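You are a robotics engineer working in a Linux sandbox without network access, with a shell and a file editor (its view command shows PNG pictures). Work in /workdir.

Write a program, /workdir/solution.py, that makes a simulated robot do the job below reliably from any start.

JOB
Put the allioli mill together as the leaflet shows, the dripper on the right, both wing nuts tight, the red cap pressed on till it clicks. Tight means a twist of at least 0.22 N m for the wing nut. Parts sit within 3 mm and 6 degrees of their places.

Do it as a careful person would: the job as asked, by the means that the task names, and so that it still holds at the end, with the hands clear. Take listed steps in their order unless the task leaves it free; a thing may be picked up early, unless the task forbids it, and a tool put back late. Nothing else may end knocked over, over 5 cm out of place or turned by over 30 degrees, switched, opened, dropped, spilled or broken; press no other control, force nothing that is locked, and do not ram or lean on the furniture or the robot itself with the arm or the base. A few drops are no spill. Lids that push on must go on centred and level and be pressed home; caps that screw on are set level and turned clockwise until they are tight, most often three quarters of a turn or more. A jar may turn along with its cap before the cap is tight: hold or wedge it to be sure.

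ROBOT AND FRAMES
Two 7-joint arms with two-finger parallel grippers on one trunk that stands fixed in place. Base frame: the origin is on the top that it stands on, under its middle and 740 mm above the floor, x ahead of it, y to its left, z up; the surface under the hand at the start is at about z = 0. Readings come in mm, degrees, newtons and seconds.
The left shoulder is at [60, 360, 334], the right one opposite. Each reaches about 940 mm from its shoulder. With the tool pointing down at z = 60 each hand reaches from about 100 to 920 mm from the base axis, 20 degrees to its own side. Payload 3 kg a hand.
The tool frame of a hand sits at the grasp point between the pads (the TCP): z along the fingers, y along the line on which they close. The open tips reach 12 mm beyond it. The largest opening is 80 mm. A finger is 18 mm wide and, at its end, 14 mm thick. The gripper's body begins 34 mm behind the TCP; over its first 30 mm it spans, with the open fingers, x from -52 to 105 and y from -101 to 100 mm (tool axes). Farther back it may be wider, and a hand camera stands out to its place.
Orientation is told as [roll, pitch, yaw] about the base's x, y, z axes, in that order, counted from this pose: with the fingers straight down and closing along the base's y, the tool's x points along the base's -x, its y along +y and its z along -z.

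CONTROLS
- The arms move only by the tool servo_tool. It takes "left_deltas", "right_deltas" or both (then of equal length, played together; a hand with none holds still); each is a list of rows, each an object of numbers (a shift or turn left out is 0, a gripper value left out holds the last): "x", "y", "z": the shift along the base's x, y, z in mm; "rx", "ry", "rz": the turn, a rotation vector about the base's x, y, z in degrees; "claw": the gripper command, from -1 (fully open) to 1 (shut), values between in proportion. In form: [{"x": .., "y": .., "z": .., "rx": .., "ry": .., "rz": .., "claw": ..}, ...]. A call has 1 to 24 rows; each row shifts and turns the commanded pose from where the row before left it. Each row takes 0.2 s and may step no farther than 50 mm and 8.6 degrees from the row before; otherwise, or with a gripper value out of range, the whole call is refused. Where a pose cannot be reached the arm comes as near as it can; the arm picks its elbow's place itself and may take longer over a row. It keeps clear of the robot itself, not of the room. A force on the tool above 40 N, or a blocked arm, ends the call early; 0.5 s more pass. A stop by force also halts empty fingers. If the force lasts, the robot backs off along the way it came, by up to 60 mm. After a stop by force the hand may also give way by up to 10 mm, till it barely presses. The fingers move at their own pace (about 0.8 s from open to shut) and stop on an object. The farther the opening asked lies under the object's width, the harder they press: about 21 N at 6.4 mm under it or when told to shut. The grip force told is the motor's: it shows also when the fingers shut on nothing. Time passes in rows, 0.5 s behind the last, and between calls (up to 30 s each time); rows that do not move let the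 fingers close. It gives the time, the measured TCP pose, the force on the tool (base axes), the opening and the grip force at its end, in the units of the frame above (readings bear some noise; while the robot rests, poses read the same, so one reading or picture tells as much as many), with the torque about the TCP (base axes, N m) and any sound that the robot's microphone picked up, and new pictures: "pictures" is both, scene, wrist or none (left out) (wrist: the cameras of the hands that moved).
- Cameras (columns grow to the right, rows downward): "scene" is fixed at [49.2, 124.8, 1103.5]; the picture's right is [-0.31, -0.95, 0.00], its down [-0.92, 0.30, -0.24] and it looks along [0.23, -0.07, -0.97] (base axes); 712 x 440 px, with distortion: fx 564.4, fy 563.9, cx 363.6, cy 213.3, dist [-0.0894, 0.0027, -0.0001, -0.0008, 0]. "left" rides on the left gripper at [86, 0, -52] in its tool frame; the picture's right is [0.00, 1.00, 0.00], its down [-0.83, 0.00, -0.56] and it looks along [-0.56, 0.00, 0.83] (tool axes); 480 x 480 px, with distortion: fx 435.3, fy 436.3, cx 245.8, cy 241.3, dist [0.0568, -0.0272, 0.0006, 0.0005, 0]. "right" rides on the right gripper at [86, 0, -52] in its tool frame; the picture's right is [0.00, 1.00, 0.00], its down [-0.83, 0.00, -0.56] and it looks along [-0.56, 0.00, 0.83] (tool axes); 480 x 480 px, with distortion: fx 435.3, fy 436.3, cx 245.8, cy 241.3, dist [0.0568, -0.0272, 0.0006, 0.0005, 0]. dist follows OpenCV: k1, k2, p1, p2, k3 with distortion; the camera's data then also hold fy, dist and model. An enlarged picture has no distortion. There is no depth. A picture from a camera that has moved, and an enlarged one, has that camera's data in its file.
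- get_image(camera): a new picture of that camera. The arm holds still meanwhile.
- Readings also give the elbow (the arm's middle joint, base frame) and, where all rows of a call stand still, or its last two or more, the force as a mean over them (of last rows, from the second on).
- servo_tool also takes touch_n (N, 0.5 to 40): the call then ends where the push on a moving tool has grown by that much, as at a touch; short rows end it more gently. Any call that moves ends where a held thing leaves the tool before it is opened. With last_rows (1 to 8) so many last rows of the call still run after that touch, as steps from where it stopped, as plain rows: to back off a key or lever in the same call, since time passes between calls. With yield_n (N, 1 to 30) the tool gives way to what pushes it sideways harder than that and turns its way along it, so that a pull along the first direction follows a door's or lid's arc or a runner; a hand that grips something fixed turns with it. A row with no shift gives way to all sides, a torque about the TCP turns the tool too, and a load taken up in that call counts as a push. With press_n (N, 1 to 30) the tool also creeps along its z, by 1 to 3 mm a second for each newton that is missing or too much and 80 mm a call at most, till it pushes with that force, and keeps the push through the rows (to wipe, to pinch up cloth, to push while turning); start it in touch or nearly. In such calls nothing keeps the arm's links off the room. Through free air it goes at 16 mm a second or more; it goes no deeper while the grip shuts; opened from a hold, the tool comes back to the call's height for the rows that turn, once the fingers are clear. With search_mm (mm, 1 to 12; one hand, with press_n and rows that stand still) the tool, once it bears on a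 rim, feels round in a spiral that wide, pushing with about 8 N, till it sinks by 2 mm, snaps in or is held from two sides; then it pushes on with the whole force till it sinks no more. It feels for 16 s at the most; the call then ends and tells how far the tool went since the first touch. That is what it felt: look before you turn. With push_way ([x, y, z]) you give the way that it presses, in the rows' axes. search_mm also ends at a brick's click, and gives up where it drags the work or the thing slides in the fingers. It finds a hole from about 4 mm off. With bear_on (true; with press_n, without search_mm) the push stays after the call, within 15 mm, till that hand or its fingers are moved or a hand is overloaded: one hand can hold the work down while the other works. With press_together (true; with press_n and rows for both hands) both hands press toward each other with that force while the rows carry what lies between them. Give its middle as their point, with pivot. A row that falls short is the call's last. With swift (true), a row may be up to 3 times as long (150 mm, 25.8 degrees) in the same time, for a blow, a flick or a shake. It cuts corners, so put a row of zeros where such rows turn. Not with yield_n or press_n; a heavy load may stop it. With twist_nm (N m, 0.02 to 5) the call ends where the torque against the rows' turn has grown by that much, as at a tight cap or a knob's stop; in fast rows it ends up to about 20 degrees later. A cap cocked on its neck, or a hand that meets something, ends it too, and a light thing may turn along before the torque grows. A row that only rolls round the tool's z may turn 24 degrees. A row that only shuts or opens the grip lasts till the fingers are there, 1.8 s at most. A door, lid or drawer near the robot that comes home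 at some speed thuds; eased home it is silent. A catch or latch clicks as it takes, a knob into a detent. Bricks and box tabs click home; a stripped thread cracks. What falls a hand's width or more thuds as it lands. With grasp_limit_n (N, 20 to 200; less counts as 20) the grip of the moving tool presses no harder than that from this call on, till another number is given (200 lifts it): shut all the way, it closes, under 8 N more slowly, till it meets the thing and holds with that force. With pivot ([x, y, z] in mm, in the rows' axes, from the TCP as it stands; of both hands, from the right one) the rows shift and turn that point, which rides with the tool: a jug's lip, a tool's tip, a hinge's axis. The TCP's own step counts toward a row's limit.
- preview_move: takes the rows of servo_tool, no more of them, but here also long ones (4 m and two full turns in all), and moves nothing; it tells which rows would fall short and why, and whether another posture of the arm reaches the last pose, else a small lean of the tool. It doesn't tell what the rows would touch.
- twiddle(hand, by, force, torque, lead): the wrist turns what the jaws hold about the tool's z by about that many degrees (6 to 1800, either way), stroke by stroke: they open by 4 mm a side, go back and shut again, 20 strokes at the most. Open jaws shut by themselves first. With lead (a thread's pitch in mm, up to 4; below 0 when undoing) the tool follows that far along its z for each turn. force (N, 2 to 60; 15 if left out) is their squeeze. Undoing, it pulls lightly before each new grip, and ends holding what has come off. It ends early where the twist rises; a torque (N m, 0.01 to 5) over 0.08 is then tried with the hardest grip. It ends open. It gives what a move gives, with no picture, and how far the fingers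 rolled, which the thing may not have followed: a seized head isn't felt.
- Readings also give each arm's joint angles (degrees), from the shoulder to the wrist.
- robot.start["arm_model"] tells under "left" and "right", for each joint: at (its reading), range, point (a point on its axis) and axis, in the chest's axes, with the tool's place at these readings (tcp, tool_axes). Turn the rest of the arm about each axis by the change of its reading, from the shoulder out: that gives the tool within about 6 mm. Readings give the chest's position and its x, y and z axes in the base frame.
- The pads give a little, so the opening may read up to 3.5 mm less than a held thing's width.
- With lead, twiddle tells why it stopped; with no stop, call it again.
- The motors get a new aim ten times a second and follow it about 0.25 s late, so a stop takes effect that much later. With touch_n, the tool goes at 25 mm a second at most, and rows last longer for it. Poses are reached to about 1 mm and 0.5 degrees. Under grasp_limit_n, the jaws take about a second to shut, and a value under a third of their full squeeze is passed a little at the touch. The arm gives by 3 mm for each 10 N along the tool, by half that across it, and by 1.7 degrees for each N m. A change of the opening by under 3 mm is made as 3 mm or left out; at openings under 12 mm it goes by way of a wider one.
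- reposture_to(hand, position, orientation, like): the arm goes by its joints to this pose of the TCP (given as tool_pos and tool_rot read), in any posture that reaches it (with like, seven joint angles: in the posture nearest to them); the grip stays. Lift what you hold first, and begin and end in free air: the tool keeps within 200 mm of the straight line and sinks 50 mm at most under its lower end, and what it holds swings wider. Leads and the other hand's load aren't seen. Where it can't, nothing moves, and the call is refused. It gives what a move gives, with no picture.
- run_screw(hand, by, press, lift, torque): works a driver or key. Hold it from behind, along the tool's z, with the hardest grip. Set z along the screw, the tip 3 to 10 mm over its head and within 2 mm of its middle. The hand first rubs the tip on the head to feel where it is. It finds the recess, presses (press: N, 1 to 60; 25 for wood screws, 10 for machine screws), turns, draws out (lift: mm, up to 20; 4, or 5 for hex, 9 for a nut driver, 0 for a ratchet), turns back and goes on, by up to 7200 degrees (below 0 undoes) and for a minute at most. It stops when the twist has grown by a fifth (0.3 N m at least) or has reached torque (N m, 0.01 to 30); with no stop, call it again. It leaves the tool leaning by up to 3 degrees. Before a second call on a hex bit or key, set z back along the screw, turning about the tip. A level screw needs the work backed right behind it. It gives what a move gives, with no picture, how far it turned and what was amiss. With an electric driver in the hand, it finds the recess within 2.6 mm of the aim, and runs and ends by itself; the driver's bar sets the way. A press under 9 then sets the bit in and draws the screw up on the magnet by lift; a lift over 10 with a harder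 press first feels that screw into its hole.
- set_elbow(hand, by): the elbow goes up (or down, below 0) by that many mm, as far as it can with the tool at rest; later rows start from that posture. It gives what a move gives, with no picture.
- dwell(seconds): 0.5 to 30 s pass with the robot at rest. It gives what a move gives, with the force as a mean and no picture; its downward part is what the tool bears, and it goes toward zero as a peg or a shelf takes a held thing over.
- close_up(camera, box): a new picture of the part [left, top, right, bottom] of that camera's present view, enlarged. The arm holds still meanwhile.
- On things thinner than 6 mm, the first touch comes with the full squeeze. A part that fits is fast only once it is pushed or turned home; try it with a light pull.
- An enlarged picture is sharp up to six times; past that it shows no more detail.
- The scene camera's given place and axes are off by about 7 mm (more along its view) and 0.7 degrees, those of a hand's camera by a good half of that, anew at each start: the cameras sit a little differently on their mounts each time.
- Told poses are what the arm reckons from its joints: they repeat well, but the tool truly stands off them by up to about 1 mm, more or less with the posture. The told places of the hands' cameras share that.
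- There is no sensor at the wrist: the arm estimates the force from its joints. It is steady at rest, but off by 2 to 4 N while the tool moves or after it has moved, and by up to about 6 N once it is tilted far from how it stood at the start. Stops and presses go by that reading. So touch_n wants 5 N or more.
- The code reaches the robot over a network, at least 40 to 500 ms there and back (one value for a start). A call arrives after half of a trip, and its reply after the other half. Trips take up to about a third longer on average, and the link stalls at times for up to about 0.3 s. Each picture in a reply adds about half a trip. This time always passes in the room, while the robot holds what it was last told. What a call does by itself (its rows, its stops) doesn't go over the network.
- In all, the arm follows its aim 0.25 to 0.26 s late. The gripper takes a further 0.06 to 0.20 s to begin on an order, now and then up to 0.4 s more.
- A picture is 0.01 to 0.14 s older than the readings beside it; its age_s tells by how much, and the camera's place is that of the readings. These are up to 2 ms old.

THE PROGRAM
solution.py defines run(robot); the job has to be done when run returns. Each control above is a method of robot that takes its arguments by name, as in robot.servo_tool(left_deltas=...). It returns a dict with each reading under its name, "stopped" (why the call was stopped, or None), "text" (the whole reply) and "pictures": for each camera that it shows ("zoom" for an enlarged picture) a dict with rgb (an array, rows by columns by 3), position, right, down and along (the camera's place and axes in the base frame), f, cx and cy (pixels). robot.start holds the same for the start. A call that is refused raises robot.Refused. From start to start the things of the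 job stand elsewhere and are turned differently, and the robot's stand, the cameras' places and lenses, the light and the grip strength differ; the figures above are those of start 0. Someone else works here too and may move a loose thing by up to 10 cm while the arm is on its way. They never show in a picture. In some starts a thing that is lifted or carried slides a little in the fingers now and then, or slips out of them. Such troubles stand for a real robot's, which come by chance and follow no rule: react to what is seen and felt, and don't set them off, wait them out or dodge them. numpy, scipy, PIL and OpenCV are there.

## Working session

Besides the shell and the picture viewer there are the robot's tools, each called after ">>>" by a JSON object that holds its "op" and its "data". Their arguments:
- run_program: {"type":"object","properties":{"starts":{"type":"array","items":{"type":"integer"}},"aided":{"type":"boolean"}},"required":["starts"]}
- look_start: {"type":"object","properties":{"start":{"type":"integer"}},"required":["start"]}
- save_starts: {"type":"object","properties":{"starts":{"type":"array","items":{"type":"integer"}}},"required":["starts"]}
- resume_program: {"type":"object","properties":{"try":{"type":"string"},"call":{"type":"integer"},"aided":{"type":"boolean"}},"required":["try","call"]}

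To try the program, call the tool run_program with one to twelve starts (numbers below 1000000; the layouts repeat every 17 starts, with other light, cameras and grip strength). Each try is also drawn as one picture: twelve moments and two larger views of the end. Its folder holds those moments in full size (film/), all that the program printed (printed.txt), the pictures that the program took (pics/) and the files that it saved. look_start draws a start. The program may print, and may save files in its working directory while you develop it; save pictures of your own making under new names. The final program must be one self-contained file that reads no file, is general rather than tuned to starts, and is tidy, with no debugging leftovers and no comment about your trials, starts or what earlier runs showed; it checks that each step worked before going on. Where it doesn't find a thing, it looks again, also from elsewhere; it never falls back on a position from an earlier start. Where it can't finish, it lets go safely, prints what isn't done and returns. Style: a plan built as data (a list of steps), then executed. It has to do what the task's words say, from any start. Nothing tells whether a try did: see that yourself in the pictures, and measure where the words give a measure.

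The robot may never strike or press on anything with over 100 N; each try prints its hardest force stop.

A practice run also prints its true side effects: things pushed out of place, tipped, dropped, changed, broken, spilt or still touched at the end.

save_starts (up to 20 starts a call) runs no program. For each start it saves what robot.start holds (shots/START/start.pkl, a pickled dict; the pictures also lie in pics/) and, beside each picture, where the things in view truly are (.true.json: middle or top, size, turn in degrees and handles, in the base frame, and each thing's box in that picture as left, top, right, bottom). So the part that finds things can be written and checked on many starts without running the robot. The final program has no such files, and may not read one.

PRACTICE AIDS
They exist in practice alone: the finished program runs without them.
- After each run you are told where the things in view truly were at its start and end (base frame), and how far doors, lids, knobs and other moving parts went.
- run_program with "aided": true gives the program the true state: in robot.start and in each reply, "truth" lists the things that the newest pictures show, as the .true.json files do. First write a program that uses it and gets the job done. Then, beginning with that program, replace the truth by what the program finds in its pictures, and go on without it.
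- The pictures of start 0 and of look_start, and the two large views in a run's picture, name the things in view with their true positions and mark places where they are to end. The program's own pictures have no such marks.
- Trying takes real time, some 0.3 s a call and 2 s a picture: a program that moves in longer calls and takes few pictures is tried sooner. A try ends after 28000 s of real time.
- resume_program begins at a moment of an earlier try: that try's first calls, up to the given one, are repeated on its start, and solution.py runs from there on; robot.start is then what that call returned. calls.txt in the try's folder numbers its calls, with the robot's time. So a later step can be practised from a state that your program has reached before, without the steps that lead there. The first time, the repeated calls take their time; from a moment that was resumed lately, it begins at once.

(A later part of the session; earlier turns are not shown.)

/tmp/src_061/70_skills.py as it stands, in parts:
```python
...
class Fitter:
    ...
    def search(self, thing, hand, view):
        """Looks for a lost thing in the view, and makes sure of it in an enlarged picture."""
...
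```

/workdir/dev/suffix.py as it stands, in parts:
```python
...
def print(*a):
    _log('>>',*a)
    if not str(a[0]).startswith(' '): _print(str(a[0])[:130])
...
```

>>> {"op": "run_program", "data": {"starts": [285,286,287,288,289,290,291,292,293,294,295,296]}}

```text
start 285: the program ran to its end; ended at 1027 s after 525 calls; force stops 0; side effects: none; picture: runs/061_start285/film.png
truly, at the start (base frame, mm): small yellow mortar middle [325.0, 192.0, 31.0], turned -84.0 degrees; splash ring middle [268.0, 387.0, 13.0], turned -85.0 degrees; mill bridge middle [484.0, 281.0, 21.0], turned -86.0 degrees; amber oil dripper middle [419.0, -185.0, 47.0], turned -93.0 degrees; dripper lid middle [285.0, -211.0, 12.0], turned -74.0 degrees; beater middle [415.0, -270.0, 97.0], turned -93.0 degrees; green crank middle [197.0, -285.0, 20.0], turned -111.0 degrees; wing nut middle [149.0, -50.0, 11.0], turned -125.0 degrees; wing nut middle [432.0, -108.0, 11.0], turned -51.0 degrees; red hub cap middle [364.0, -357.0, 9.0], turned -99.0 degrees; bridge rest middle [484.0, 281.0, 7.0], turned -86.0 degrees; allioli mill leaflet middle [573.0, -47.0, 133.0], turned -90.0 degrees; beater holder middle [417.0, -230.0, 49.0], turned -93.0 degrees
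truly, at the end (base frame, mm): small yellow mortar middle [300.0, 0.0, 49.0], turned -99.0 degrees; splash ring middle [301.0, 0.0, 86.0], turned -159.0 degrees; mill bridge middle [300.0, 0.0, 113.0], turned -90.0 degrees; amber oil dripper middle [301.0, -35.0, 129.0], turned -48.0 degrees; dripper lid middle [301.0, -35.0, 164.0], turned -44.0 degrees; beater middle [300.0, 0.0, 119.0], turned -90.0 degrees; green crank middle [300.0, 25.0, 200.0], turned -90.0 degrees; wing nut middle [300.0, 85.0, 131.0], turned -129.0 degrees; wing nut middle [300.0, -85.0, 131.0], turned 145.0 degrees; red hub cap middle [300.0, 0.0, 200.0], turned -54.0 degrees
left wing nut: the wing nut is not where it was
left wing nut: the fingers met something beside the wing nut
The mill is put together.

start 286: the program ran to its end; ended at 744 s after 459 calls; force stops 0; side effects: none; picture: runs/061_start286/film.png
truly, at the start (base frame, mm): small yellow mortar middle [239.0, 215.0, 31.0], turned -60.0 degrees; splash ring middle [270.0, 377.0, 13.0], turned -113.0 degrees; mill bridge middle [430.0, 276.0, 21.0], turned -98.0 degrees; amber oil dripper middle [499.0, -231.0, 47.0], turned -91.0 degrees; dripper lid middle [325.0, -261.0, 12.0], turned -121.0 degrees; beater middle [498.0, -316.0, 97.0], turned -91.0 degrees; wing nut middle [427.0, -159.0, 11.0], turned -48.0 degrees; red hub cap middle [382.0, -216.0, 9.0], turned -102.0 degrees; allioli mill leaflet middle [588.0, 59.0, 133.0], turned -89.0 degrees; beater holder middle [498.0, -276.0, 49.0], turned -91.0 degrees; bridge rest middle [430.0, 276.0, 7.0], turned -98.0 degrees
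truly, at the end (base frame, mm): small yellow mortar middle [300.0, 0.0, 49.0], turned -58.0 degrees; splash ring middle [300.0, 0.0, 86.0], turned 171.0 degrees; mill bridge middle [300.0, 0.0, 113.0], turned -90.0 degrees; amber oil dripper middle [301.0, -35.0, 129.0], turned -61.0 degrees; dripper lid middle [301.0, -34.0, 164.0], turned -76.0 degrees; beater middle [301.0, 1.0, 119.0], turned -90.0 degrees; green crank middle [301.0, 25.0, 200.0], turned -91.0 degrees; wing nut middle [300.0, -85.0, 131.0], turned 47.0 degrees; wing nut middle [300.0, 85.0, 131.0], turned -63.0 degrees; red hub cap middle [301.0, 1.0, 200.0], turned -57.0 degrees
The mill is put together.

start 287: the program ran to its end; ended at 877 s after 486 calls; force stops 0; side effects: none; picture: runs/061_start287/film.png
truly, at the start (base frame, mm): small yellow mortar middle [310.0, 227.0, 31.0], turned -79.0 degrees; splash ring middle [329.0, 385.0, 13.0], turned -78.0 degrees; mill bridge middle [532.0, 235.0, 21.0], turned -101.0 degrees; amber oil dripper middle [418.0, -242.0, 47.0], turned -98.0 degrees; dripper lid middle [255.0, -192.0, 12.0], turned -56.0 degrees; beater middle [406.0, -326.0, 97.0], turned -98.0 degrees; green crank middle [221.0, -398.0, 20.0], turned -89.0 degrees; wing nut middle [132.0, -134.0, 11.0], turned -119.0 degrees; wing nut middle [418.0, -66.0, 11.0], turned -100.0 degrees; red hub cap middle [336.0, -243.0, 9.0], turned -79.0 degrees; allioli mill leaflet middle [605.0, -108.0, 133.0], turned -95.0 degrees; beater holder middle [412.0, -286.0, 49.0], turned -98.0 degrees; bridge rest middle [532.0, 235.0, 7.0], turned -101.0 degrees
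truly, at the end (base frame, mm): small yellow mortar middle [300.0, 0.0, 49.0], turned -109.0 degrees; splash ring middle [300.0, 0.0, 86.0], turned -137.0 degrees; mill bridge middle [300.0, 0.0, 113.0], turned -90.0 degrees; amber oil dripper middle [301.0, -35.0, 129.0], turned -68.0 degrees; dripper lid middle [301.0, -35.0, 164.0], turned -101.0 degrees; beater middle [300.0, 1.0, 119.0], turned -90.0 degrees; green crank middle [301.0, 25.0, 200.0], turned -90.0 degrees; wing nut middle [300.0, -85.0, 131.0], turned -20.0 degrees; wing nut middle [300.0, 85.0, 131.0], turned 48.0 degrees; red hub cap middle [300.0, 1.0, 200.0], turned -109.0 degrees
crank: the fingers met something beside the crank
The mill is put together.

start 288: the program ran to its end; ended at 813 s after 468 calls; force stops 0; side effects: none; picture: runs/061_start288/film.png
truly, at the start (base frame, mm): small yellow mortar middle [203.0, 169.0, 31.0], turned -79.0 degrees; splash ring middle [292.0, 329.0, 13.0], turned -74.0 degrees; mill bridge middle [441.0, 206.0, 21.0], turned -96.0 degrees; amber oil dripper middle [462.0, -165.0, 47.0], turned -113.0 degrees; dripper lid middle [335.0, -295.0, 12.0], turned -58.0 degrees; beater middle [429.0, -243.0, 97.0], turned -113.0 degrees; green crank middle [413.0, -384.0, 20.0], turned -91.0 degrees; wing nut middle [236.0, -179.0, 11.0], turned -67.0 degrees; wing nut middle [338.0, -176.0, 11.0], turned -60.0 degrees; red hub cap middle [285.0, -203.0, 9.0], turned -68.0 degrees; allioli mill leaflet middle [626.0, 51.0, 133.0], turned -89.0 degrees; bridge rest middle [441.0, 206.0, 7.0], turned -96.0 degrees; beater holder middle [444.0, -206.0, 49.0], turned -113.0 degrees
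truly, at the end (base frame, mm): small yellow mortar middle [300.0, 0.0, 49.0], turned -151.0 degrees; splash ring middle [300.0, 0.0, 86.0], turned -121.0 degrees; mill bridge middle [300.0, 0.0, 113.0], turned -90.0 degrees; amber oil dripper middle [300.0, -35.0, 129.0], turned -99.0 degrees; dripper lid middle [300.0, -34.0, 164.0], turned 5.0 degrees; beater middle [300.0, 1.0, 119.0], turned -90.0 degrees; green crank middle [300.0, 25.0, 200.0], turned -90.0 degrees; wing nut middle [300.0, -85.0, 131.0], turned -20.0 degrees; wing nut middle [300.0, 85.0, 131.0], turned -9.0 degrees; red hub cap middle [300.0, 1.0, 200.0], turned -23.0 degrees
crank: the right hand was stopped: stopped in row 6 (right hand): the held thing left the tool; the commanded pose is now the meas
The mill is put together.

start 289: the program ran to its end; ended at 752 s after 408 calls; force stops 0; side effects: none; picture: runs/061_start289/film.png
truly, at the start (base frame, mm): small yellow mortar middle [292.0, 303.0, 31.0], turned -114.0 degrees; splash ring middle [233.0, 464.0, 13.0], turned -101.0 degrees; mill bridge middle [431.0, 369.0, 21.0], turned -94.0 degrees; amber oil dripper middle [392.0, -64.0, 47.0], turned -89.0 degrees; dripper lid middle [287.0, -132.0, 12.0], turned -102.0 degrees; beater middle [393.0, -149.0, 97.0], turned -89.0 degrees; green crank middle [190.0, -218.0, 20.0], turned -143.0 degrees; wing nut middle [262.0, -73.0, 11.0], turned -87.0 degrees; wing nut middle [201.0, -9.0, 11.0], turned -55.0 degrees; red hub cap middle [277.0, -184.0, 9.0], turned -87.0 degrees; allioli mill leaflet middle [588.0, 101.0, 133.0], turned -92.0 degrees; bridge rest middle [431.0, 369.0, 7.0], turned -94.0 degrees; beater holder middle [393.0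, -109.0, 49.0], turned -89.0 degrees
truly, at the end (base frame, mm): small yellow mortar middle [300.0, 100.0, 49.0], turned -158.0 degrees; splash ring middle [301.0, 100.0, 86.0], turned 155.0 degrees; mill bridge middle [299.0, 100.0, 113.0], turned -90.0 degrees; amber oil dripper middle [300.0, 65.0, 129.0], turned -89.0 degrees; dripper lid middle [300.0, 65.0, 164.0], turned -42.0 degrees; beater middle [299.0, 100.0, 119.0], turned -89.0 degrees; green crank middle [299.0, 125.0, 200.0], turned -89.0 degrees; wing nut middle [300.0, 185.0, 131.0], turned 177.0 degrees; wing nut middle [300.0, 15.0, 131.0], turned -128.0 degrees; red hub cap middle [299.0, 100.0, 200.0], turned -24.0 degrees
The mill is put together.

start 290: the program ran to its end; ended at 837 s after 524 calls; force stops 0; side effects: none; picture: runs/061_start290/film.png
truly, at the start (base frame, mm): small yellow mortar middle [189.0, 196.0, 31.0], turned -85.0 degrees; splash ring middle [424.0, 368.0, 13.0], turned -77.0 degrees; mill bridge middle [375.0, 192.0, 21.0], turned -56.0 degrees; amber oil dripper middle [452.0, -174.0, 47.0], turned -118.0 degrees; dripper lid middle [320.0, -280.0, 12.0], turned -88.0 degrees; beater middle [413.0, -249.0, 97.0], turned -118.0 degrees; green crank middle [335.0, -400.0, 20.0], turned -98.0 degrees; wing nut middle [237.0, -196.0, 11.0], turned -94.0 degrees; wing nut middle [185.0, -104.0, 11.0], turned -44.0 degrees; red hub cap middle [225.0, -324.0, 9.0], turned -76.0 degrees; allioli mill leaflet middle [625.0, 46.0, 133.0], turned -90.0 degrees; beater holder middle [431.0, -214.0, 49.0], turned -118.0 degrees; bridge rest middle [375.0, 192.0, 7.0], turned -56.0 degrees
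truly, at the end (base frame, mm): small yellow mortar middle [300.0, 0.0, 49.0], turned -83.0 degrees; splash ring middle [300.0, 0.0, 86.0], turned -123.0 degrees; mill bridge middle [300.0, 0.0, 113.0], turned -90.0 degrees; amber oil dripper middle [300.0, -36.0, 129.0], turned -105.0 degrees; dripper lid middle [300.0, -35.0, 164.0], turned 27.0 degrees; beater middle [300.0, 1.0, 119.0], turned -91.0 degrees; green crank middle [301.0, 25.0, 200.0], turned -91.0 degrees; wing nut middle [300.0, 85.0, 131.0], turned -64.0 degrees; wing nut middle [300.0, -85.0, 131.0], turned 70.0 degrees; red hub cap middle [300.0, 1.0, 200.0], turned -62.0 degrees
dripper lid: the dripper lid is not between the fingers
The mill is put together.

start 291: the program ran to its end; ended at 822 s after 498 calls; force stops 0; side effects: none; picture: runs/061_start291/film.png
truly, at the start (base frame, mm): small yellow mortar middle [203.0, 206.0, 31.0], turned -86.0 degrees; splash ring middle [277.0, 366.0, 13.0], turned -86.0 degrees; mill bridge middle [423.0, 317.0, 21.0], turned -93.0 degrees; amber oil dripper middle [417.0, -235.0, 47.0], turned -87.0 degrees; dripper lid middle [306.0, -265.0, 12.0], turned -96.0 degrees; beater middle [422.0, -320.0, 97.0], turned -87.0 degrees; green crank middle [242.0, -388.0, 20.0], turned -106.0 degrees; wing nut middle [252.0, -227.0, 11.0], turned -80.0 degrees; wing nut middle [202.0, -157.0, 11.0], turned -77.0 degrees; red hub cap middle [188.0, -327.0, 9.0], turned -84.0 degrees; allioli mill leaflet middle [590.0, 20.0, 133.0], turned -88.0 degrees; beater holder middle [419.0, -280.0, 49.0], turned -87.0 degrees
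truly, at the end (base frame, mm): small yellow mortar middle [300.0, 0.0, 49.0], turned -86.0 degrees; splash ring middle [299.0, -1.0, 86.0], turned -146.0 degrees; mill bridge middle [300.0, 0.0, 113.0], turned -90.0 degrees; amber oil dripper middle [301.0, -36.0, 129.0], turned -55.0 degrees; dripper lid middle [301.0, -35.0, 164.0], turned -19.0 degrees; beater middle [300.0, 0.0, 119.0], turned -90.0 degrees; green crank middle [300.0, 24.0, 200.0], turned -90.0 degrees; wing nut middle [300.0, 85.0, 131.0], turned 106.0 degrees; wing nut middle [300.0, -85.0, 131.0], turned -34.0 degrees; red hub cap middle [300.0, 0.0, 200.0], turned -144.0 degrees
The mill is put together.

start 292: the program ran to its end; ended at 833 s after 456 calls; force stops 0; side effects: none; picture: runs/061_start292/film.png
truly, at the start (base frame, mm): small yellow mortar middle [227.0, 226.0, 31.0], turned -80.0 degrees; splash ring middle [223.0, 378.0, 13.0], turned -79.0 degrees; mill bridge middle [438.0, 266.0, 21.0], turned -87.0 degrees; amber oil dripper middle [474.0, -254.0, 47.0], turned -101.0 degrees; dripper lid middle [308.0, -289.0, 12.0], turned -97.0 degrees; beater middle [459.0, -338.0, 97.0], turned -101.0 degrees; green crank middle [359.0, -401.0, 20.0], turned -93.0 degrees; wing nut middle [210.0, -148.0, 11.0], turned -139.0 degrees; wing nut middle [451.0, -100.0, 11.0], turned -48.0 degrees; red hub cap middle [292.0, -187.0, 9.0], turned -71.0 degrees; beater holder middle [466.0, -298.0, 49.0], turned -101.0 degrees; allioli mill leaflet middle [602.0, 84.0, 133.0], turned -89.0 degrees; bridge rest middle [438.0, 266.0, 7.0], turned -87.0 degrees
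truly, at the end (base frame, mm): small yellow mortar middle [300.0, 0.0, 49.0], turned -95.0 degrees; splash ring middle [301.0, -1.0, 86.0], turned 179.0 degrees; mill bridge middle [299.0, 0.0, 113.0], turned -90.0 degrees; amber oil dripper middle [300.0, -35.0, 129.0], turned -72.0 degrees; dripper lid middle [300.0, -35.0, 164.0], turned -67.0 degrees; beater middle [300.0, 0.0, 119.0], turned -90.0 degrees; green crank middle [299.0, 24.0, 200.0], turned -90.0 degrees; wing nut middle [300.0, -85.0, 131.0], turned -71.0 degrees; wing nut middle [300.0, 85.0, 131.0], turned -132.0 degrees; red hub cap middle [300.0, 0.0, 200.0], turned -56.0 degrees
The mill is put together.

start 293: the program ran to its end; ended at 858 s after 524 calls; force stops 0; side effects: none; picture: runs/061_start293/film.png
truly, at the start (base frame, mm): small yellow mortar middle [269.0, 182.0, 31.0], turned -86.0 degrees; splash ring middle [331.0, 390.0, 13.0], turned -57.0 degrees; mill bridge middle [468.0, 299.0, 21.0], turned -87.0 degrees; amber oil dripper middle [430.0, -215.0, 47.0], turned -88.0 degrees; dripper lid middle [326.0, -267.0, 12.0], turned -105.0 degrees; beater middle [432.0, -300.0, 97.0], turned -88.0 degrees; green crank middle [328.0, -373.0, 20.0], turned -143.0 degrees; wing nut middle [146.0, -89.0, 11.0], turned -108.0 degrees; wing nut middle [241.0, -211.0, 11.0], turned -37.0 degrees; red hub cap middle [176.0, -326.0, 9.0], turned -98.0 degrees; allioli mill leaflet middle [610.0, -56.0, 133.0], turned -92.0 degrees; beater holder middle [431.0, -260.0, 49.0], turned -88.0 degrees; bridge rest middle [468.0, 299.0, 7.0], turned -87.0 degrees
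truly, at the end (base frame, mm): small yellow mortar middle [300.0, 0.0, 49.0], turned -86.0 degrees; splash ring middle [300.0, 0.0, 86.0], turned -118.0 degrees; mill bridge middle [300.0, 0.0, 113.0], turned -90.0 degrees; amber oil dripper middle [300.0, -36.0, 129.0], turned -58.0 degrees; dripper lid middle [300.0, -35.0, 164.0], turned -134.0 degrees; beater middle [301.0, 0.0, 119.0], turned -90.0 degrees; green crank middle [301.0, 24.0, 200.0], turned -90.0 degrees; wing nut middle [300.0, -85.0, 131.0], turned -54.0 degrees; wing nut middle [300.0, 85.0, 131.0], turned -88.0 degrees; red hub cap middle [301.0, 0.0, 200.0], turned -147.0 degrees
red cap: the right hand was stopped: stopped in row 11 (right hand): the held thing left the tool; the commanded pose is now the m
The mill is put together.

start 294: the program ran to its end; ended at 828 s after 449 calls; force stops 0; side effects: none; picture: runs/061_start294/film.png
truly, at the start (base frame, mm): small yellow mortar middle [222.0, 189.0, 31.0], turned -60.0 degrees; splash ring middle [251.0, 387.0, 13.0], turned -127.0 degrees; mill bridge middle [457.0, 294.0, 21.0], turned -98.0 degrees; amber oil dripper middle [454.0, -99.0, 47.0], turned -85.0 degrees; dripper lid middle [301.0, -288.0, 12.0], turned -81.0 degrees; beater middle [462.0, -183.0, 97.0], turned -85.0 degrees; green crank middle [370.0, -369.0, 20.0], turned -107.0 degrees; wing nut middle [191.0, -103.0, 11.0], turned -137.0 degrees; wing nut middle [363.0, -208.0, 11.0], turned -50.0 degrees; red hub cap middle [292.0, -233.0, 9.0], turned -64.0 degrees; allioli mill leaflet middle [619.0, 2.0, 133.0], turned -91.0 degrees; bridge rest middle [457.0, 294.0, 7.0], turned -98.0 degrees; beater holder middle [458.0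, -144.0, 49.0], turned -85.0 degrees
truly, at the end (base frame, mm): small yellow mortar middle [300.0, 0.0, 49.0], turned -45.0 degrees; splash ring middle [300.0, 0.0, 86.0], turned 171.0 degrees; mill bridge middle [299.0, 0.0, 113.0], turned -90.0 degrees; amber oil dripper middle [300.0, -36.0, 129.0], turned -55.0 degrees; dripper lid middle [300.0, -35.0, 164.0], turned -7.0 degrees; beater middle [299.0, 0.0, 119.0], turned -91.0 degrees; green crank middle [299.0, 24.0, 200.0], turned -90.0 degrees; wing nut middle [300.0, -85.0, 131.0], turned 133.0 degrees; wing nut middle [300.0, 85.0, 131.0], turned -67.0 degrees; red hub cap middle [299.0, 0.0, 200.0], turned -97.0 degrees
The mill is put together.

start 295: the program ran to its end; ended at 955 s after 533 calls; force stops 0; side effects: none; picture: runs/061_start295/film.png
truly, at the start (base frame, mm): small yellow mortar middle [298.0, 211.0, 31.0], turned -81.0 degrees; splash ring middle [326.0, 369.0, 13.0], turned -85.0 degrees; mill bridge middle [464.0, 301.0, 21.0], turned -81.0 degrees; amber oil dripper middle [421.0, -166.0, 47.0], turned -98.0 degrees; dripper lid middle [328.0, -272.0, 12.0], turned -105.0 degrees; beater middle [409.0, -250.0, 97.0], turned -98.0 degrees; green crank middle [323.0, -365.0, 20.0], turned -96.0 degrees; wing nut middle [188.0, -139.0, 11.0], turned -131.0 degrees; wing nut middle [298.0, -178.0, 11.0], turned -91.0 degrees; red hub cap middle [138.0, -268.0, 9.0], turned -93.0 degrees; beater holder middle [415.0, -211.0, 49.0], turned -98.0 degrees; bridge rest middle [464.0, 301.0, 7.0], turned -81.0 degrees; allioli mill leaflet middle [593.0, -43.0, 133.0], turned -86.0 degrees
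truly, at the end (base frame, mm): small yellow mortar middle [300.0, 0.0, 49.0], turned -100.0 degrees; splash ring middle [300.0, 1.0, 86.0], turned -147.0 degrees; mill bridge middle [300.0, -1.0, 113.0], turned -90.0 degrees; amber oil dripper middle [301.0, -36.0, 129.0], turned -99.0 degrees; dripper lid middle [301.0, -35.0, 164.0], turned -76.0 degrees; beater middle [300.0, 0.0, 119.0], turned -87.0 degrees; green crank middle [300.0, 24.0, 200.0], turned -88.0 degrees; wing nut middle [300.0, 85.0, 131.0], turned -25.0 degrees; wing nut middle [300.0, -85.0, 131.0], turned -86.0 degrees; red hub cap middle [300.0, 0.0, 200.0], turned -119.0 degrees
red cap: the right hand was stopped: stopped in row 11 (right hand): the held thing left the tool; the commanded pose is now the m
The mill is put together.

start 296: the program ran to its end; ended at 909 s after 464 calls; force stops 0; side effects: none; picture: runs/061_start296/film.png
truly, at the start (base frame, mm): small yellow mortar middle [241.0, 198.0, 31.0], turned -106.0 degrees; splash ring middle [312.0, 388.0, 13.0], turned -112.0 degrees; mill bridge middle [434.0, 250.0, 21.0], turned -89.0 degrees; amber oil dripper middle [453.0, -183.0, 47.0], turned -101.0 degrees; dripper lid middle [328.0, -157.0, 12.0], turned -73.0 degrees; beater middle [438.0, -266.0, 97.0], turned -101.0 degrees; green crank middle [391.0, -395.0, 20.0], turned -93.0 degrees; wing nut middle [145.0, -67.0, 11.0], turned -100.0 degrees; wing nut middle [357.0, -220.0, 11.0], turned -81.0 degrees; red hub cap middle [362.0, -271.0, 9.0], turned -127.0 degrees; beater holder middle [445.0, -227.0, 49.0], turned -101.0 degrees; allioli mill leaflet middle [613.0, -35.0, 133.0], turned -90.0 degrees; bridge rest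 middle [434.0, 250.0, 7.0], turned -89.0 degrees
truly, at the end (base frame, mm): small yellow mortar middle [300.0, 0.0, 49.0], turned -121.0 degrees; splash ring middle [300.0, -1.0, 86.0], turned -82.0 degrees; mill bridge middle [300.0, 0.0, 113.0], turned -90.0 degrees; amber oil dripper middle [301.0, -35.0, 129.0], turned -72.0 degrees; dripper lid middle [301.0, -35.0, 164.0], turned -118.0 degrees; beater middle [300.0, 0.0, 119.0], turned -91.0 degrees; green crank middle [301.0, 24.0, 200.0], turned -91.0 degrees; wing nut middle [300.0, -85.0, 131.0], turned -8.0 degrees; wing nut middle [300.0, 85.0, 131.0], turned 107.0 degrees; red hub cap middle [300.0, 0.0, 200.0], turned 99.0 degrees
left wing nut: the wing nut is not where it was
The mill is put together.
```

```bash
cd /workdir; for s in 285:"left wing nut" 287:crank 290:"dripper lid" 296:"left wing nut"; do n=${s%%:*}; st=${s#*:}; echo "== $n"; awk -v st=">> $st" 'index($0,st){f=1} f{print} /CHECK/&&f{exit}' runs/061_start$n/log.txt | grep -v "d \[.*sup 0.[789]" | cut -c1-200 | head -34; done
```

```text
== 285
[112   167] >> left wing nut
[114   171]     servo l 16  [340.5, 510.6, 450.6] [0.0, 34.0, 0.1] F [-1.5, -0.5, -0.7] Mz -0.05 op 69.8 [-6, -23, -12, 123, -14, 112, -17]  
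[116   174]     servo r 8  [379.1, -299.3, 411.0] [0.2, 34.1, 0.1] F [1.0, -1.5, 0.9] Mz 0.01 op 80.0   
[117   175]     servo r 1  [379.2, -299.6, 411.1] [0.2, 34.0, 0.1] F [1.0, -1.8, 1.1] Mz 0.0 op 80.0   
[118   175]   fit f037 DRIPPER p [418.2, -185.7, 16.0] yaw 0.0 tilt 0.0 d [-0.3, 0.1, 0.0] [0.0, 0.0, 0.0] sup 1.00
[120   181]     servo r 1  [379.1, -299.6, 411.1] [0.2, 34.0, 0.1] F [1.0, -1.7, 0.9] Mz 0.0 op 47.0   
[121   187]     servo r 23  [149.5, -49.5, 75.4] [0.0, 0.3, 150.2] F [0.4, -1.1, 1.7] Mz 0.08 op 47.0 [56, 2, 17, 169, -5, 10, -73]  
[121   187]  approach ('wing nut', 'right', None, 'pinch', 3, 150, 37, [0.0, 0.0], 'yaw', -210, 'lean', 0, 'open', np.float64(47.4), 'room 12.9 strain 0.62') 9.8s
[122   187]   fit f044 NUT p [147.7, -50.3, 0.0] yaw 71.5 tilt 0.0 d [-0.5, 0.4, 0.0] [0.0, 0.0, -10.7] sup 0.62
[122   187]   fit f045 NUT p [147.7, -50.3, 0.0] yaw 142.1 tilt 0.0 d [0.1, 0.6, 0.0] [0.0, 0.0, -0.1] sup 0.55
[122   187]   fit f046 NUT p [147.7, -50.3, 0.0] yaw 20.9 tilt 0.0 d [-0.6, -0.2, 0.0] [0.0, 0.0, -1.3] sup 0.57
[123   189]     servo r 5 {'touch_n': 8.0} [148.9, -50.1, 54.1] [-0.1, 0.2, 150.1] F [-0.3, -0.1, 2.0] Mz 0.09 op 47.0   
[124   192]     servo r 9 {'touch_n': 8.0} [148.9, -50.2, 14.7] [0.3, -0.2, 150.1] F [-0.3, -0.1, 1.3] Mz 0.03 op 47.0 [70, 18, -2, 165, -24, -3, -59]  
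[126   193]     servo r 1  [147.8, -50.6, 14.6] [0.2, -0.2, 150.1] F [0.1, 0.4, 1.1] Mz 0.0 op 47.0   
[127   194]     servo r 1  [147.9, -49.3, 14.5] [0.2, -0.2, 150.1] F [0.9, -0.4, 1.8] Mz -0.04 op 47.0   
[128   195]     servo r 1  [147.2, -49.7, 14.6] [0.0, 0.2, 150.1] F [0.8, -2.4, 1.9] Mz 0.02 op 47.0   
[129   197]     servo r 1  [147.2, -49.8, 14.3] [0.0, 0.2, 150.1] F [0.7, -2.5, 2.1] Mz 0.02 op 37.3   
[130   198]     servo r 3  [147.2, -49.8, 25.8] [0.0, 0.2, 150.1] F [0.1, -1.8, 1.4] Mz 0.0 op 37.3   
[132   205]     servo r 24  [418.6, -375.7, 176.8] [-0.3, 0.0, 120.0] F [0.7, -2.2, 1.4] Mz 0.09 op 37.3 [-48, -23, 51, 162, 31, 37, -144]  
[133   207]     servo r 5  [418.9, -375.3, 28.1] [-0.3, 0.0, 120.0] F [0.6, -1.6, 2.4] Mz 0.15 op 37.3   
[134   210]     servo r 7 {'touch_n': 6.0} [418.9, -375.1, 14.4] [-0.3, 0.0, 120.1] F [0.6, -1.4, 0.9] Mz 0.07 op 37.3   
[135   211]     servo r 1  [418.8, -375.2, 14.3] [-0.3, 0.0, 120.0] F [0.7, -1.5, 1.3] Mz 0.07 op 47.4   
[136   212]     servo r 3  [418.5, -376.0, 29.4] [-0.2, 0.0, 120.0] F [-0.1, -0.8, 2.0] Mz -0.04 op 47.4   
[137   213]     servo r 2  [418.2, -375.4, 74.3] [-0.3, 0.0, 120.0] F [0.4, -2.4, 1.8] Mz 0.06 op 47.4   
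[139   218]     servo r 19  [378.1, -300.2, 410.4] [0.2, 34.0, 0.0] F [0.6, -0.5, 1.2] Mz -0.02 op 47.4 [-70, -48, 58, 123, 24, 118, -28]  
[140   221]     repos r 0 {'hand': 'right'} [378.2, -300.1, 410.5] [0.2, 33.9, 0.1] F [0.3, -1.9, 0.6] Mz -0.02 op 47.4 [3, -20, 4, 126, 5, 107, 6]  
[141   223]     servo r 1  [378.2, -300.1, 410.3] [0.2, 33.9, 0.1] F [0.3, -1.8, 0.7] Mz -0.02 op 80.0   
[144   228]     servo r 1  [378.2, -300.1, 410.2] [0.2, 33.9, 0.1] F [0.4, -1.7, 0.8] Mz 0.01 op 32.5   
[145   231]     servo r 12  [417.9, -377.4, 74.3] [0.1, 0.3, 54.9] F [1.2, -1.3, 3.3] Mz -0.02 op 32.5 [3, 6, -6, 163, 2, 12, -59]  
[145   231]  approach ('wing nut', 'right', None, 'pinch', 1, 30, 17, [0.0, 0.0], 'yaw', 55, 'lean', 0, 'open', np.float64(33.0), 'room 21.5 strain 0.00') 7.4s
[146   231]   fit f055 NUT p [419.2, -373.8, 0.0] yaw 30.3 tilt 0.0 d [2.4, 3.2, 0.0] [0.0, 0.0, 5.4] sup 0.15
[146   231]   fit f056 NUT p [419.3, -372.1, 0.0] yaw 83.6 tilt 0.0 d [5.7, -0.4, 0.0] [0.0, 0.0, -1.2] sup 0.18
[146   231]   fit f057 NUT p [419.2, -375.2, 0.0] yaw -38.5 tilt 0.0 d [-0.8, 2.5, 0.0] [0.0, 0.0, -3.3] sup 0.14
[146   231]   identify i058 wing nut (None, [367.3, -396.6, 0.0], 30, 0, 0.97) 12s true []
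== 287
[368   675] >> crank
[370   679]     servo r 16  [379.9, -300.3, 410.1] [0.5, 34.1, 0.2] F [-1.1, 0.8, 0.3] Mz 0.17 op 29.2 [10, -19, -2, 125, 4, 107, 8]  
[371   681]     servo r 1  [379.9, -300.1, 410.0] [0.5, 34.1, 0.3] F [-1.4, 0.9, 0.3] Mz 0.17 op 80.0   
[374   683]     servo r 1  [379.9, -300.1, 410.0] [0.5, 34.1, 0.3] F [-1.2, 0.9, 0.3] Mz 0.17 op 34.7   
[375   686]     servo r 12  [256.1, -406.9, 64.9] [-0.1, 55.0, -45.1] F [-0.7, 0.7, -0.2] Mz 0.09 op 34.7 [-8, 15, -17, 155, 22, 66, 0]  
[375   686]  approach ('crank', 'right', None, 'pinch', 1, 315, 19, [-49.0, 0.0], 'yaw', -45, 'lean', 55, 'open', 35, 'room 16.6 strain 0.00') 1.9s
[377   688]     servo r 5 {'touch_n': 8.0} [244.2, -395.2, 52.9] [-0.1, 55.0, -45.1] F [0.0, -0.9, 0.2] Mz 0.11 op 34.7   
[378   690]     servo r 8 {'touch_n': 8.0} [224.1, -375.1, 32.9] [0.2, 54.9, -44.9] F [-0.2, 0.3, 0.4] Mz -0.01 op 34.7  STOP stopped in row 8 (right hand): touch
[378   690] >> crank: the fingers met something beside the crank
[378   690]   RECOVER; last text: ["stopped in row 8 (right hand): the force on the tool changed by as much as was asked; the commanded pose now lies on the row's line, as far along as the tool got"]
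[379   691]     servo r 1  [224.3, -375.2, 33.0] [0.1, 54.9, -44.9] F [-0.4, 0.6, 0.4] Mz 0.0 op 34.7   
[380   695]     servo r 13 {'touch_n': 15.0} [223.9, -375.2, 92.6] [-0.1, 54.9, -45.1] F [-0.4, 0.7, -1.4] Mz 0.11 op 34.7 [-6, 5, -16, 164, 21, 66, 4]  
[382   698]     servo r 12  [379.7, -299.7, 409.4] [-0.4, 34.1, -0.1] F [-0.5, 0.5, -0.8] Mz 0.39 op 34.7 [9, -19, -1, 126, 4, 107, 8]  
[383   700]     servo r 1  [381.0, -299.5, 409.4] [-0.3, 34.2, -0.1] F [-0.9, 0.0, -0.3] Mz 0.08 op 80.0   
[384   700]   identify i150 crank (None, [293.2, -379.9, 0.0], -121, 0, 0.79) 23s true []
[385   700]   identify i151 crank (None, [294.1, -379.4, 0.0], -121, 0, 0.78) 11s true []
[387   730]     servo r 8  [340.2, -510.4, 450.0] [-0.2, 34.1, -0.2] F [-1.3, 1.1, 0.7] Mz 0.17 op 80.0   
[389   731]     servo l 1  [341.0, 509.7, 450.6] [0.0, 34.0, -0.2] F [-2.1, -1.5, 0.8] Mz -0.04 op 35.1   
[390   736]     servo l 24  [304.3, -323.6, 86.7] [-0.1, -20.0, -45.1] F [-0.7, -0.1, 0.8] Mz 0.1 op 35.1 [47, 48, 26, 95, -54, 32, 62]  
[390   736]  approach ('crank', 'left', None, 'pinch', 1, 315, 19, [-49.0, 0.0], 'yaw', -45, 'lean', -20, 'open', 35, 'room 20.5 strain 0.99') 7.3s
[392   739]     servo l 5 {'touch_n': 8.0} [309.1, -328.8, 67.4] [-0.1, -20.0, -45.0] F [-1.6, -0.4, 1.0] Mz 0.06 op 35.1   
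[393   741]     servo l 9 {'touch_n': 8.0} [319.0, -338.4, 29.4] [-0.1, -20.0, -45.0] F [-1.1, -1.1, 0.4] Mz 0.19 op 35.1 [50, 57, 23, 86, -55, 30, 62]  
[395   742]     servo l 1  [319.2, -338.3, 29.6] [-0.1, -20.0, -45.0] F [-1.0, -1.2, 0.4] Mz 0.18 op 35.1   
[396   743]     servo l 1  [318.8, -338.0, 28.9] [-0.1, -20.0, -45.0] F [-3.0, -0.4, 1.4] Mz 0.17 op 35.1   
[397   744]     servo l 1  [318.9, -338.0, 29.0] [-0.1, -20.0, -45.0] F [-3.1, -0.2, 1.1] Mz 0.17 op 35.1   
[398   745]     servo l 1  [318.9, -338.0, 29.0] [-0.1, -20.0, -45.0] F [-3.0, -0.4, 1.3] Mz 0.18 op 18.3   
[399   746]     servo l 3  [318.8, -338.2, 40.7] [-0.1, -20.0, -45.0] F [-0.7, -1.2, 1.1] Mz 0.0 op 18.3   
[401   754]     servo l 24  [457.2, 113.2, 220.8] [0.1, -20.1, -44.9] F [-1.6, -2.3, 0.0] Mz 0.13 op 18.3 [6, -10, 29, 154, 28, 17, -36]  
[402   757]     servo l 7  [466.5, 142.2, 42.4] [0.1, -20.1, -44.9] F [-1.5, -0.7, 2.3] Mz 0.07 op 18.3   
[403   759]     servo l 7 {'touch_n': 6.0} [466.9, 142.4, 29.2] [0.0, -20.1, -44.9] F [-0.7, -1.7, 2.9] Mz 0.08 op 18.3   
[404   760]     servo l 1  [465.7, 142.9, 29.1] [0.0, -20.1, -44.9] F [-0.6, -1.5, 2.3] Mz 0.07 op 35.5   
[405   762]     servo l 2  [462.2, 146.4, 43.0] [0.0, -20.1, -44.8] F [-3.5, 0.2, 0.3] Mz 0.01 op 35.5   
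[406   763]     servo l 2  [451.4, 157.4, 85.1] [0.1, -20.2, -44.9] F [-0.9, 0.1, -1.5] Mz -0.02 op 35.5   
[408   766]     servo l 15  [339.1, 509.6, 450.5] [0.1, 33.9, -0.2] F [-1.9, -1.0, 2.8] Mz -0.02 op 35.5 [-26, -23, 6, 123, -11, 111, -23]  
== 290
[339   588] >> dripper lid
[341   591]     servo r 15  [380.4, -300.9, 409.2] [0.3, 34.1, 0.1] F [-0.9, -0.2, -0.9] Mz -0.31 op 56.2 [2, -19, 5, 125, 5, 108, 6]  
[342   592]     servo r 1  [380.4, -300.8, 409.2] [0.3, 34.2, 0.1] F [-1.0, -0.4, -0.8] Mz -0.33 op 79.9   
[345   595]     servo r 8  [339.3, -510.6, 449.8] [0.0, 34.0, 0.0] F [-0.7, 0.1, -0.5] Mz -0.2 op 79.9   
[347   596]     servo l 1  [338.7, 508.6, 448.1] [-0.2, 33.8, 0.0] F [-0.3, 0.4, -0.3] Mz 0.03 op 28.5   
[348   602]     servo l 22  [319.6, -281.2, 83.6] [0.1, 0.1, -15.0] F [-1.2, 1.2, -0.4] Mz 0.03 op 28.5 [41, 50, 33, 91, -33, 50, 71]  
[348   602]  approach ('dripper lid', 'left', None, 'pinch', 0, 345, 13, [0.0, 0.0], 'yaw', -15, 'lean', 0, 'open', np.float64(29.0), 'room 19.9 strain 0.76') 3.7s
[350   603]     servo l 5 {'touch_n': 8.0} [320.1, -281.4, 64.1] [0.1, 0.0, -15.0] F [-0.4, 0.6, 0.0] Mz 0.04 op 28.5   
[351   606]     servo l 9 {'touch_n': 8.0} [320.2, -281.1, 23.1] [0.1, 0.1, -14.9] F [0.4, -0.8, 0.0] Mz 0.05 op 28.5 [43, 56, 30, 88, -35, 46, 72]  
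[353   607]     servo l 1  [320.3, -281.1, 23.4] [0.1, 0.1, -14.9] F [0.4, -0.7, 0.3] Mz 0.02 op 11.5   
[354   608]     servo l 2  [320.2, -280.8, 34.9] [0.1, 0.1, -15.0] F [-0.5, -0.1, -1.0] Mz -0.1 op 11.5   
[356   614]     servo l 18  [459.2, -76.0, 36.9] [0.2, 0.1, 15.2] F [-1.2, 0.5, -1.0] Mz -0.2 op 11.8 [22, 39, 24, 115, -29, 32, 82]  
[357   616]     servo l 7 {'touch_n': 6.0} [459.4, -76.2, 23.4] [0.2, 0.1, 15.2] F [-1.4, -0.3, 1.4] Mz -0.03 op 11.8   
[358   618]     servo l 1  [459.4, -76.2, 23.3] [0.1, 0.1, 15.2] F [-1.4, -0.2, 0.3] Mz -0.03 op 28.9   
[359   619]     servo l 2  [459.1, -75.8, 38.1] [0.1, 0.1, 15.2] F [0.2, 1.7, -1.3] Mz -0.08 op 28.9   
[360   620]     servo l 2  [458.9, -75.8, 83.3] [0.1, 0.1, 15.2] F [-0.5, 0.8, 0.0] Mz -0.18 op 28.9   
[362   624]     servo l 19  [339.0, 509.5, 449.1] [-0.5, 33.8, -0.4] F [-1.4, 1.4, 0.2] Mz 0.03 op 28.9 [-26, -23, 5, 124, -11, 111, -23]  
[364   626]     servo r 8  [380.1, -300.6, 410.4] [-0.1, 34.1, 0.0] F [-1.4, -2.3, -0.8] Mz -0.48 op 79.9   
[365   627]     servo r 1  [380.1, -300.9, 410.5] [0.0, 34.0, 0.0] F [-1.8, -2.3, -1.0] Mz -0.46 op 79.9   
[368   629]     servo r 1  [380.2, -300.8, 410.4] [0.0, 34.0, 0.0] F [-1.7, -2.1, -0.8] Mz -0.47 op 29.2   
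[369   632]     servo r 12  [459.4, -76.6, 83.8] [0.0, 0.2, 30.1] F [-2.1, -0.6, 1.1] Mz -0.02 op 29.2 [17, 18, 16, 139, -12, 24, 14]  
[369   632]  approach ('dripper lid', 'right', None, 'pinch', 0, 30, 13, [0.0, 0.0], 'yaw', 30, 'lean', 0, 'open', np.float64(29.0), 'room 16.9 strain 0.00') 2.1s
[371   634]     servo r 5 {'touch_n': 8.0} [459.1, -76.8, 63.9] [0.1, 0.2, 30.1] F [-0.4, -2.1, 1.9] Mz 0.01 op 29.2   
[372   636]     servo r 9 {'touch_n': 8.0} [459.1, -76.9, 23.4] [-0.1, -0.3, 30.1] F [-0.4, -1.8, 3.1] Mz 0.19 op 29.2 [22, 28, 11, 137, -18, 16, 19]  
[373   636]   fit f149 LID p [459.2, -77.2, 0.0] yaw 30.0 tilt 0.0 d [-0.2, 0.0, 0.0] [0.0, 0.0, 0.0] sup 0.02
[374   637]     servo r 1  [459.2, -77.0, 23.5] [-0.2, -0.3, 30.1] F [-0.2, -1.9, 3.1] Mz 0.17 op 0.0   
[374   637] >> dripper lid: the dripper lid is not between the fingers
[374   637]   RECOVER; last text: []
[375   638]     servo r 1  [459.2, -77.0, 23.5] [-0.2, -0.3, 30.1] F [-0.4, -1.8, 3.3] Mz 0.18 op 28.9   
[376   642]     servo r 13 {'touch_n': 15.0} [459.5, -77.0, 83.1] [-0.2, -0.3, 30.1] F [-1.3, -1.3, -1.9] Mz 0.05 op 28.9 [18, 18, 16, 139, -13, 24, 15]  
[378   645]     servo r 12  [379.9, -300.2, 409.9] [0.1, 33.9, -0.2] F [1.6, 0.4, -0.6] Mz -0.25 op 28.9 [1, -19, 6, 126, 6, 107, 6]  
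[379   646]     servo r 1  [380.0, -300.1, 409.8] [0.0, 34.0, -0.2] F [1.6, 0.2, -0.8] Mz -0.26 op 79.5   
[380   646]   identify i152 dripper lid [] 5s true []
[382   652]     servo r 10  [459.9, -40.1, 409.8] [0.0, 34.0, -0.2] F [-2.0, -1.9, -0.7] Mz -0.37 op 79.5 [13, 11, 20, 93, 15, 105, 34]  
== 296
[112   171] >> left wing nut
[114   176]     servo l 16  [339.4, 509.2, 449.7] [-0.2, 34.2, 0.0] F [-0.3, 0.4, 2.0] Mz -0.16 op 69.7 [-13, -23, -6, 123, -13, 112, -19]  
[116   179]     servo r 8  [380.8, -300.5, 408.9] [-0.2, 33.9, -0.1] F [-0.3, 0.7, -1.1] Mz 0.13 op 80.0   
[117   180]     servo r 1  [380.9, -300.7, 408.9] [-0.1, 33.9, -0.1] F [-0.3, 0.7, -1.2] Mz 0.13 op 80.0   
[120   183]     servo r 1  [380.9, -300.7, 408.8] [-0.1, 33.9, -0.1] F [-0.2, 0.8, -1.1] Mz 0.12 op 51.1   
[121   186]     servo r 11  [358.1, -221.9, 74.2] [-0.2, 0.3, 9.3] F [0.0, 0.2, -1.1] Mz 0.15 op 51.1 [8, 2, 16, 168, -5, 10, 19]  
[121   186]  approach ('wing nut', 'right', None, 'pinch', 2, -90, 37, [0.0, 0.0], 'yaw', 9, 'lean', 0, 'open', 51.4, 'room 5.5 strain 0.31') 3.8s
[122   186]   fit f044 NUT p [357.3, -221.5, 0.0] yaw 99.3 tilt 0.0 d [0.0, 0.0, 0.0] [0.0, 0.0, 0.0] sup 0.00
[122   186]   fit f045 NUT p [357.0, -221.4, 0.0] yaw 159.5 tilt 0.0 d [0.3, 0.0, 0.0] [0.0, 0.0, 0.2] sup 0.00
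[122   186]   fit f046 NUT p [357.3, -221.5, 0.0] yaw 39.3 tilt 0.0 d [0.0, 0.0, 0.0] [0.0, 0.0, 0.0] sup 0.00
[122   186]   identify i047 wing nut (None, [286.6, -223.8, 0.0], 83, 0, 0.92) 16s true []
[123   186]   identify i048 wing nut (None, [286.8, -223.7, 0.0], 83, 0, 0.62) 13s true []
[123   186] >> left wing nut: the wing nut is not where it was
[123   186]   RECOVER; last text: []
[124   209]     servo r 1  [358.3, -222.0, 74.1] [-0.2, 0.2, 9.3] F [0.0, 0.1, -0.6] Mz 0.14 op 51.1   
[125   212]     servo r 13 {'touch_n': 15.0} [357.8, -221.5, 134.0] [-0.2, 0.2, 9.3] F [-0.8, 0.2, -1.3] Mz 0.03 op 51.1 [11, -13, 16, 169, 8, 24, 10]  
[127   215]     servo r 10  [381.1, -301.4, 409.9] [0.4, 33.6, 0.2] F [-1.6, 1.7, 0.1] Mz 0.13 op 51.1 [4, -19, 3, 126, 5, 107, 6]  
[128   216]     servo r 1  [381.2, -301.3, 409.8] [0.4, 33.7, 0.2] F [-1.6, 1.7, 0.0] Mz 0.12 op 80.0   
[129   216]   identify i055 wing nut (None, [286.5, -224.6, 0.0], 83, 0, 0.89) 27s true []
[130   216]   identify i056 wing nut (None, [286.9, -224.2, 0.0], 83, 0, 0.85) 9s true []
[132   248]     servo r 1  [381.1, -301.3, 409.7] [0.4, 33.7, 0.2] F [-1.7, 1.8, 0.0] Mz 0.13 op 46.9   
[133   251]     servo r 11  [313.1, -239.5, 70.1] [-0.1, 30.3, -30.2] F [-0.3, 1.2, 0.0] Mz 0.14 op 46.9 [7, 4, 10, 162, 33, 41, 17]  
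[133   251]  approach ('wing nut', 'right', None, 'pinch', 3, 330, 37, [0.0, 0.0], 'yaw', -30, 'lean', 30, 'open', np.float64(47.4), 'room 15.7 strain 0.00') 5.2s
[134   251]   fit f058 NUT p [286.7, -223.9, 0.0] yaw 135.8 tilt 0.0 d [0.4, -0.2, 0.0] [0.0, 0.0, -7.0] sup 0.52
[134   251]   fit f059 NUT p [286.8, -223.8, 0.0] yaw 17.8 tilt 0.0 d [0.0, 0.4, 0.0] [0.0, 0.0, -5.0] sup 0.50
[135   253]     servo r 5 {'touch_n': 8.0} [304.0, -233.7, 52.7] [-0.1, 30.2, -30.2] F [-0.8, 0.0, 0.3] Mz 0.18 op 46.9   
[136   255]     servo r 9 {'touch_n': 8.0} [287.2, -224.0, 17.3] [-0.1, 30.2, -30.1] F [0.0, 0.6, 1.1] Mz 0.17 op 46.9 [9, 16, 14, 162, 44, 30, 10]  
[138   257]     servo r 1  [287.3, -223.0, 17.2] [-0.1, 30.2, -30.2] F [-0.5, 1.0, 0.4] Mz 0.2 op 46.9   
[139   258]     servo r 1  [286.4, -223.3, 17.4] [0.2, 29.7, -30.1] F [-0.5, 1.3, 0.0] Mz 0.18 op 46.9   
[140   259]     servo r 1  [286.3, -223.2, 17.3] [0.2, 29.7, -30.0] F [-0.5, 1.3, 0.0] Mz 0.18 op 35.6   
[141   261]     servo r 3  [286.3, -222.8, 29.5] [0.2, 29.7, -30.0] F [-1.2, 1.8, -0.2] Mz 0.04 op 35.6   
[143   268]     servo r 22  [461.3, -401.9, 32.2] [0.1, 29.8, -29.8] F [-0.9, 1.3, -1.4] Mz 0.1 op 35.6 [-8, 25, -1, 134, 14, 50, 9]  
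[144   270]     servo r 8 {'touch_n': 6.0} [461.2, -401.5, 17.6] [0.0, 29.8, -29.8] F [-1.0, 0.3, -0.5] Mz 0.09 op 35.6   
[145   271]     servo r 1  [461.1, -401.6, 17.7] [0.0, 29.8, -29.8] F [-0.9, 0.3, -0.2] Mz 0.1 op 47.6   
```

```bash
cd /workdir; grep -il "crack" runs/05[2-9]*/log.txt runs/06*/log.txt; grep -oh "heard:[^|]*" runs/05[68]*/log.txt runs/061*/log.txt | sed 's/[0-9.]\+/N/g' | sort | uniq -c | sort -rn | head; awk '/>> left nut tight/,/>> right wing/' runs/061_start286/log.txt | tail -22 | cut -c1-150
python - <<'E'
import glob,re,numpy as np
out=[]
for f in sorted(glob.glob('runs/05[68]_*/log.txt')+glob.glob('runs/061_*/log.txt')):
    t=open(f).read()
    for m in re.finditer(r'>> (left|right) nut tight\n(.*?)CHECK.*?\n(.*?)CHECK',t,re.S):
        L=[l for l in m.group(3).split('\n') if 'servo' in l]
        mz=np.array([float(re.search(r'Mz (\S+)',l).group(1)) for l in L]); op=np.array([float(re.search(r'op (\S+)',l).group(1)) for l in L])
        k=int(np.argmax(mz*(op<30))); free=[z for z,l in zip(mz,L) if 'twist' in l and 'STOP' not in l]
        out.append((mz[k],np.median(free),max(free),mz[k+1],f[5:17]))
a=np.array([o[:4] for o in out]); print(len(a),'peak',a[:,0].min(),a[:,0].max(),'peak-median free',np.sort(a[:,0]-a[:,1])[:5].round(2),'peak-max free',np.sort(a[:,0]-a[:,2])[:5].round(2),'peak - after release',np.sort(a[:,0]-a[:,3])[:5].round(2), (a[:,0]-a[:,1]).max())
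E
```

```text
     32 heard: snap
      4 heard: thud 
      3 heard: snap 
[174   270]     servo r 20 {'twist_nm': 0.45} [300.4, 84.5, 137.7] [-0.1, 0.1, -3.9] F [-0.3, 0.7, -1.2] Mz 0.08 op 21.2 [43, 12, 18, 136, -7, 32, 70]
[175   273]     servo r 11  [301.3, 83.7, 137.8] [-0.2, -0.2, -143.1] F [1.0, 0.1, -0.2] Mz -0.03 op 52.5 [10, 18, 50, 136, -24, 35, -138]  
[176   278]     servo r 20 {'twist_nm': 0.45} [300.2, 84.2, 137.5] [0.0, 0.1, -3.9] F [-0.1, 2.9, -1.0] Mz -0.02 op 21.0 [44, 12, 17, 136, -6, 32, 70]
[177   281]     servo r 11  [299.8, 84.0, 137.7] [-0.1, 0.1, -142.9] F [1.3, 0.8, -0.6] Mz 0.03 op 52.1 [10, 18, 50, 136, -25, 35, -138]  
[178   286]     servo r 20 {'twist_nm': 0.45} [300.4, 84.3, 137.8] [-0.2, -0.1, -4.0] F [0.8, 2.0, -0.9] Mz -0.05 op 21.2 [44, 12, 17, 136, -7, 32, 71
[179   289]     servo r 11  [300.0, 84.1, 137.9] [0.1, 0.1, -143.1] F [0.7, 1.7, -0.8] Mz -0.07 op 52.3 [12, 18, 48, 136, -24, 35, -138]  
[180   294]     servo r 20 {'twist_nm': 0.45} [300.2, 83.9, 137.7] [-0.2, -0.3, -3.8] F [1.0, 2.5, -1.5] Mz -0.08 op 21.4 [45, 12, 16, 136, -7, 32, 70
[181   297]     servo r 11  [300.3, 83.8, 137.8] [-0.2, 0.3, -142.9] F [0.2, 2.6, 0.1] Mz 0.0 op 52.3 [10, 18, 49, 136, -25, 34, -138]  
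[182   302]     servo r 20 {'twist_nm': 0.45} [300.2, 84.0, 137.6] [0.1, 0.0, -4.2] F [-0.9, 2.8, -0.3] Mz 0.03 op 21.2 [44, 12, 17, 137, -7, 32, 70] 
[183   305]     servo r 11  [300.7, 83.8, 137.9] [0.2, 0.0, -143.1] F [1.5, 0.5, -0.5] Mz -0.22 op 52.5 [12, 18, 48, 136, -24, 35, -138]  
[184   312]     servo r 20 {'twist_nm': 0.45} [300.8, 84.2, 138.1] [0.2, 0.1, -3.7] F [-0.5, 2.8, -1.2] Mz 0.0 op 21.2 [44, 12, 17, 136, -6, 32, 70]  
[185   315]     servo r 11  [300.6, 83.5, 137.8] [0.2, 0.2, -142.9] F [-0.1, 1.4, 0.0] Mz 0.04 op 52.3 [12, 18, 48, 136, -24, 34, -139]  
[186   318]     servo r 20 {'twist_nm': 0.45} [300.3, 83.6, 137.4] [-0.1, -0.1, 82.6] F [0.1, 1.2, 1.0] Mz 0.19 op 19.5 [33, 13, 27, 137, -11, 32, -13
[187   319]     servo r 1  [300.3, 83.5, 137.4] [-0.1, -0.1, 79.2] F [0.8, 0.0, 0.5] Mz 0.55 op 19.9   
[188   320]     servo r 1  [300.2, 83.5, 137.4] [-0.1, -0.1, 75.4] F [1.0, 0.7, 0.3] Mz 0.69 op 20.4   
[189   322]     servo r 3  [300.4, 83.5, 137.3] [-0.1, -0.1, 84.4] F [2.0, 1.2, -0.5] Mz -0.13 op 52.3   
[190   323]     servo r 5  [300.5, 83.9, 197.5] [-0.1, -0.1, 84.3] F [-0.3, 0.4, 0.2] Mz -0.11 op 52.3   
[191   323]   fit f072 NUT p [300.3, 83.7, 119.6] yaw 117.3 tilt 0.1 d [-0.1, 0.0, -0.4] [0.0, -0.1, 1.9] sup 0.93
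[191   323]   fit f073 NUT p [300.4, 83.6, 119.7] yaw 179.9 tilt 0.1 d [-0.1, 0.1, -0.3] [0.1, 0.0, 4.5] sup 0.50
[191   323]   fit f074 NUT p [300.5, 83.8, 119.5] yaw 52.6 tilt 0.7 d [0.2, -0.2, -0.5] [-0.4, -0.6, -2.8] sup 0.53
[191   323]  measure ('CHECK', 'wing nut', [0.0, -0.1, -0.4], 0.1, -152.7) 0.9s
[191   323] >> right wing nut
71 peak 0.56 1.01 peak-median free [0.38 0.45 0.48 0.49 0.49] peak-max free [0.24 0.29 0.32 0.33 0.33] peak - after release [0.   0.41 0.47 0.49 0.49] 1.04
```

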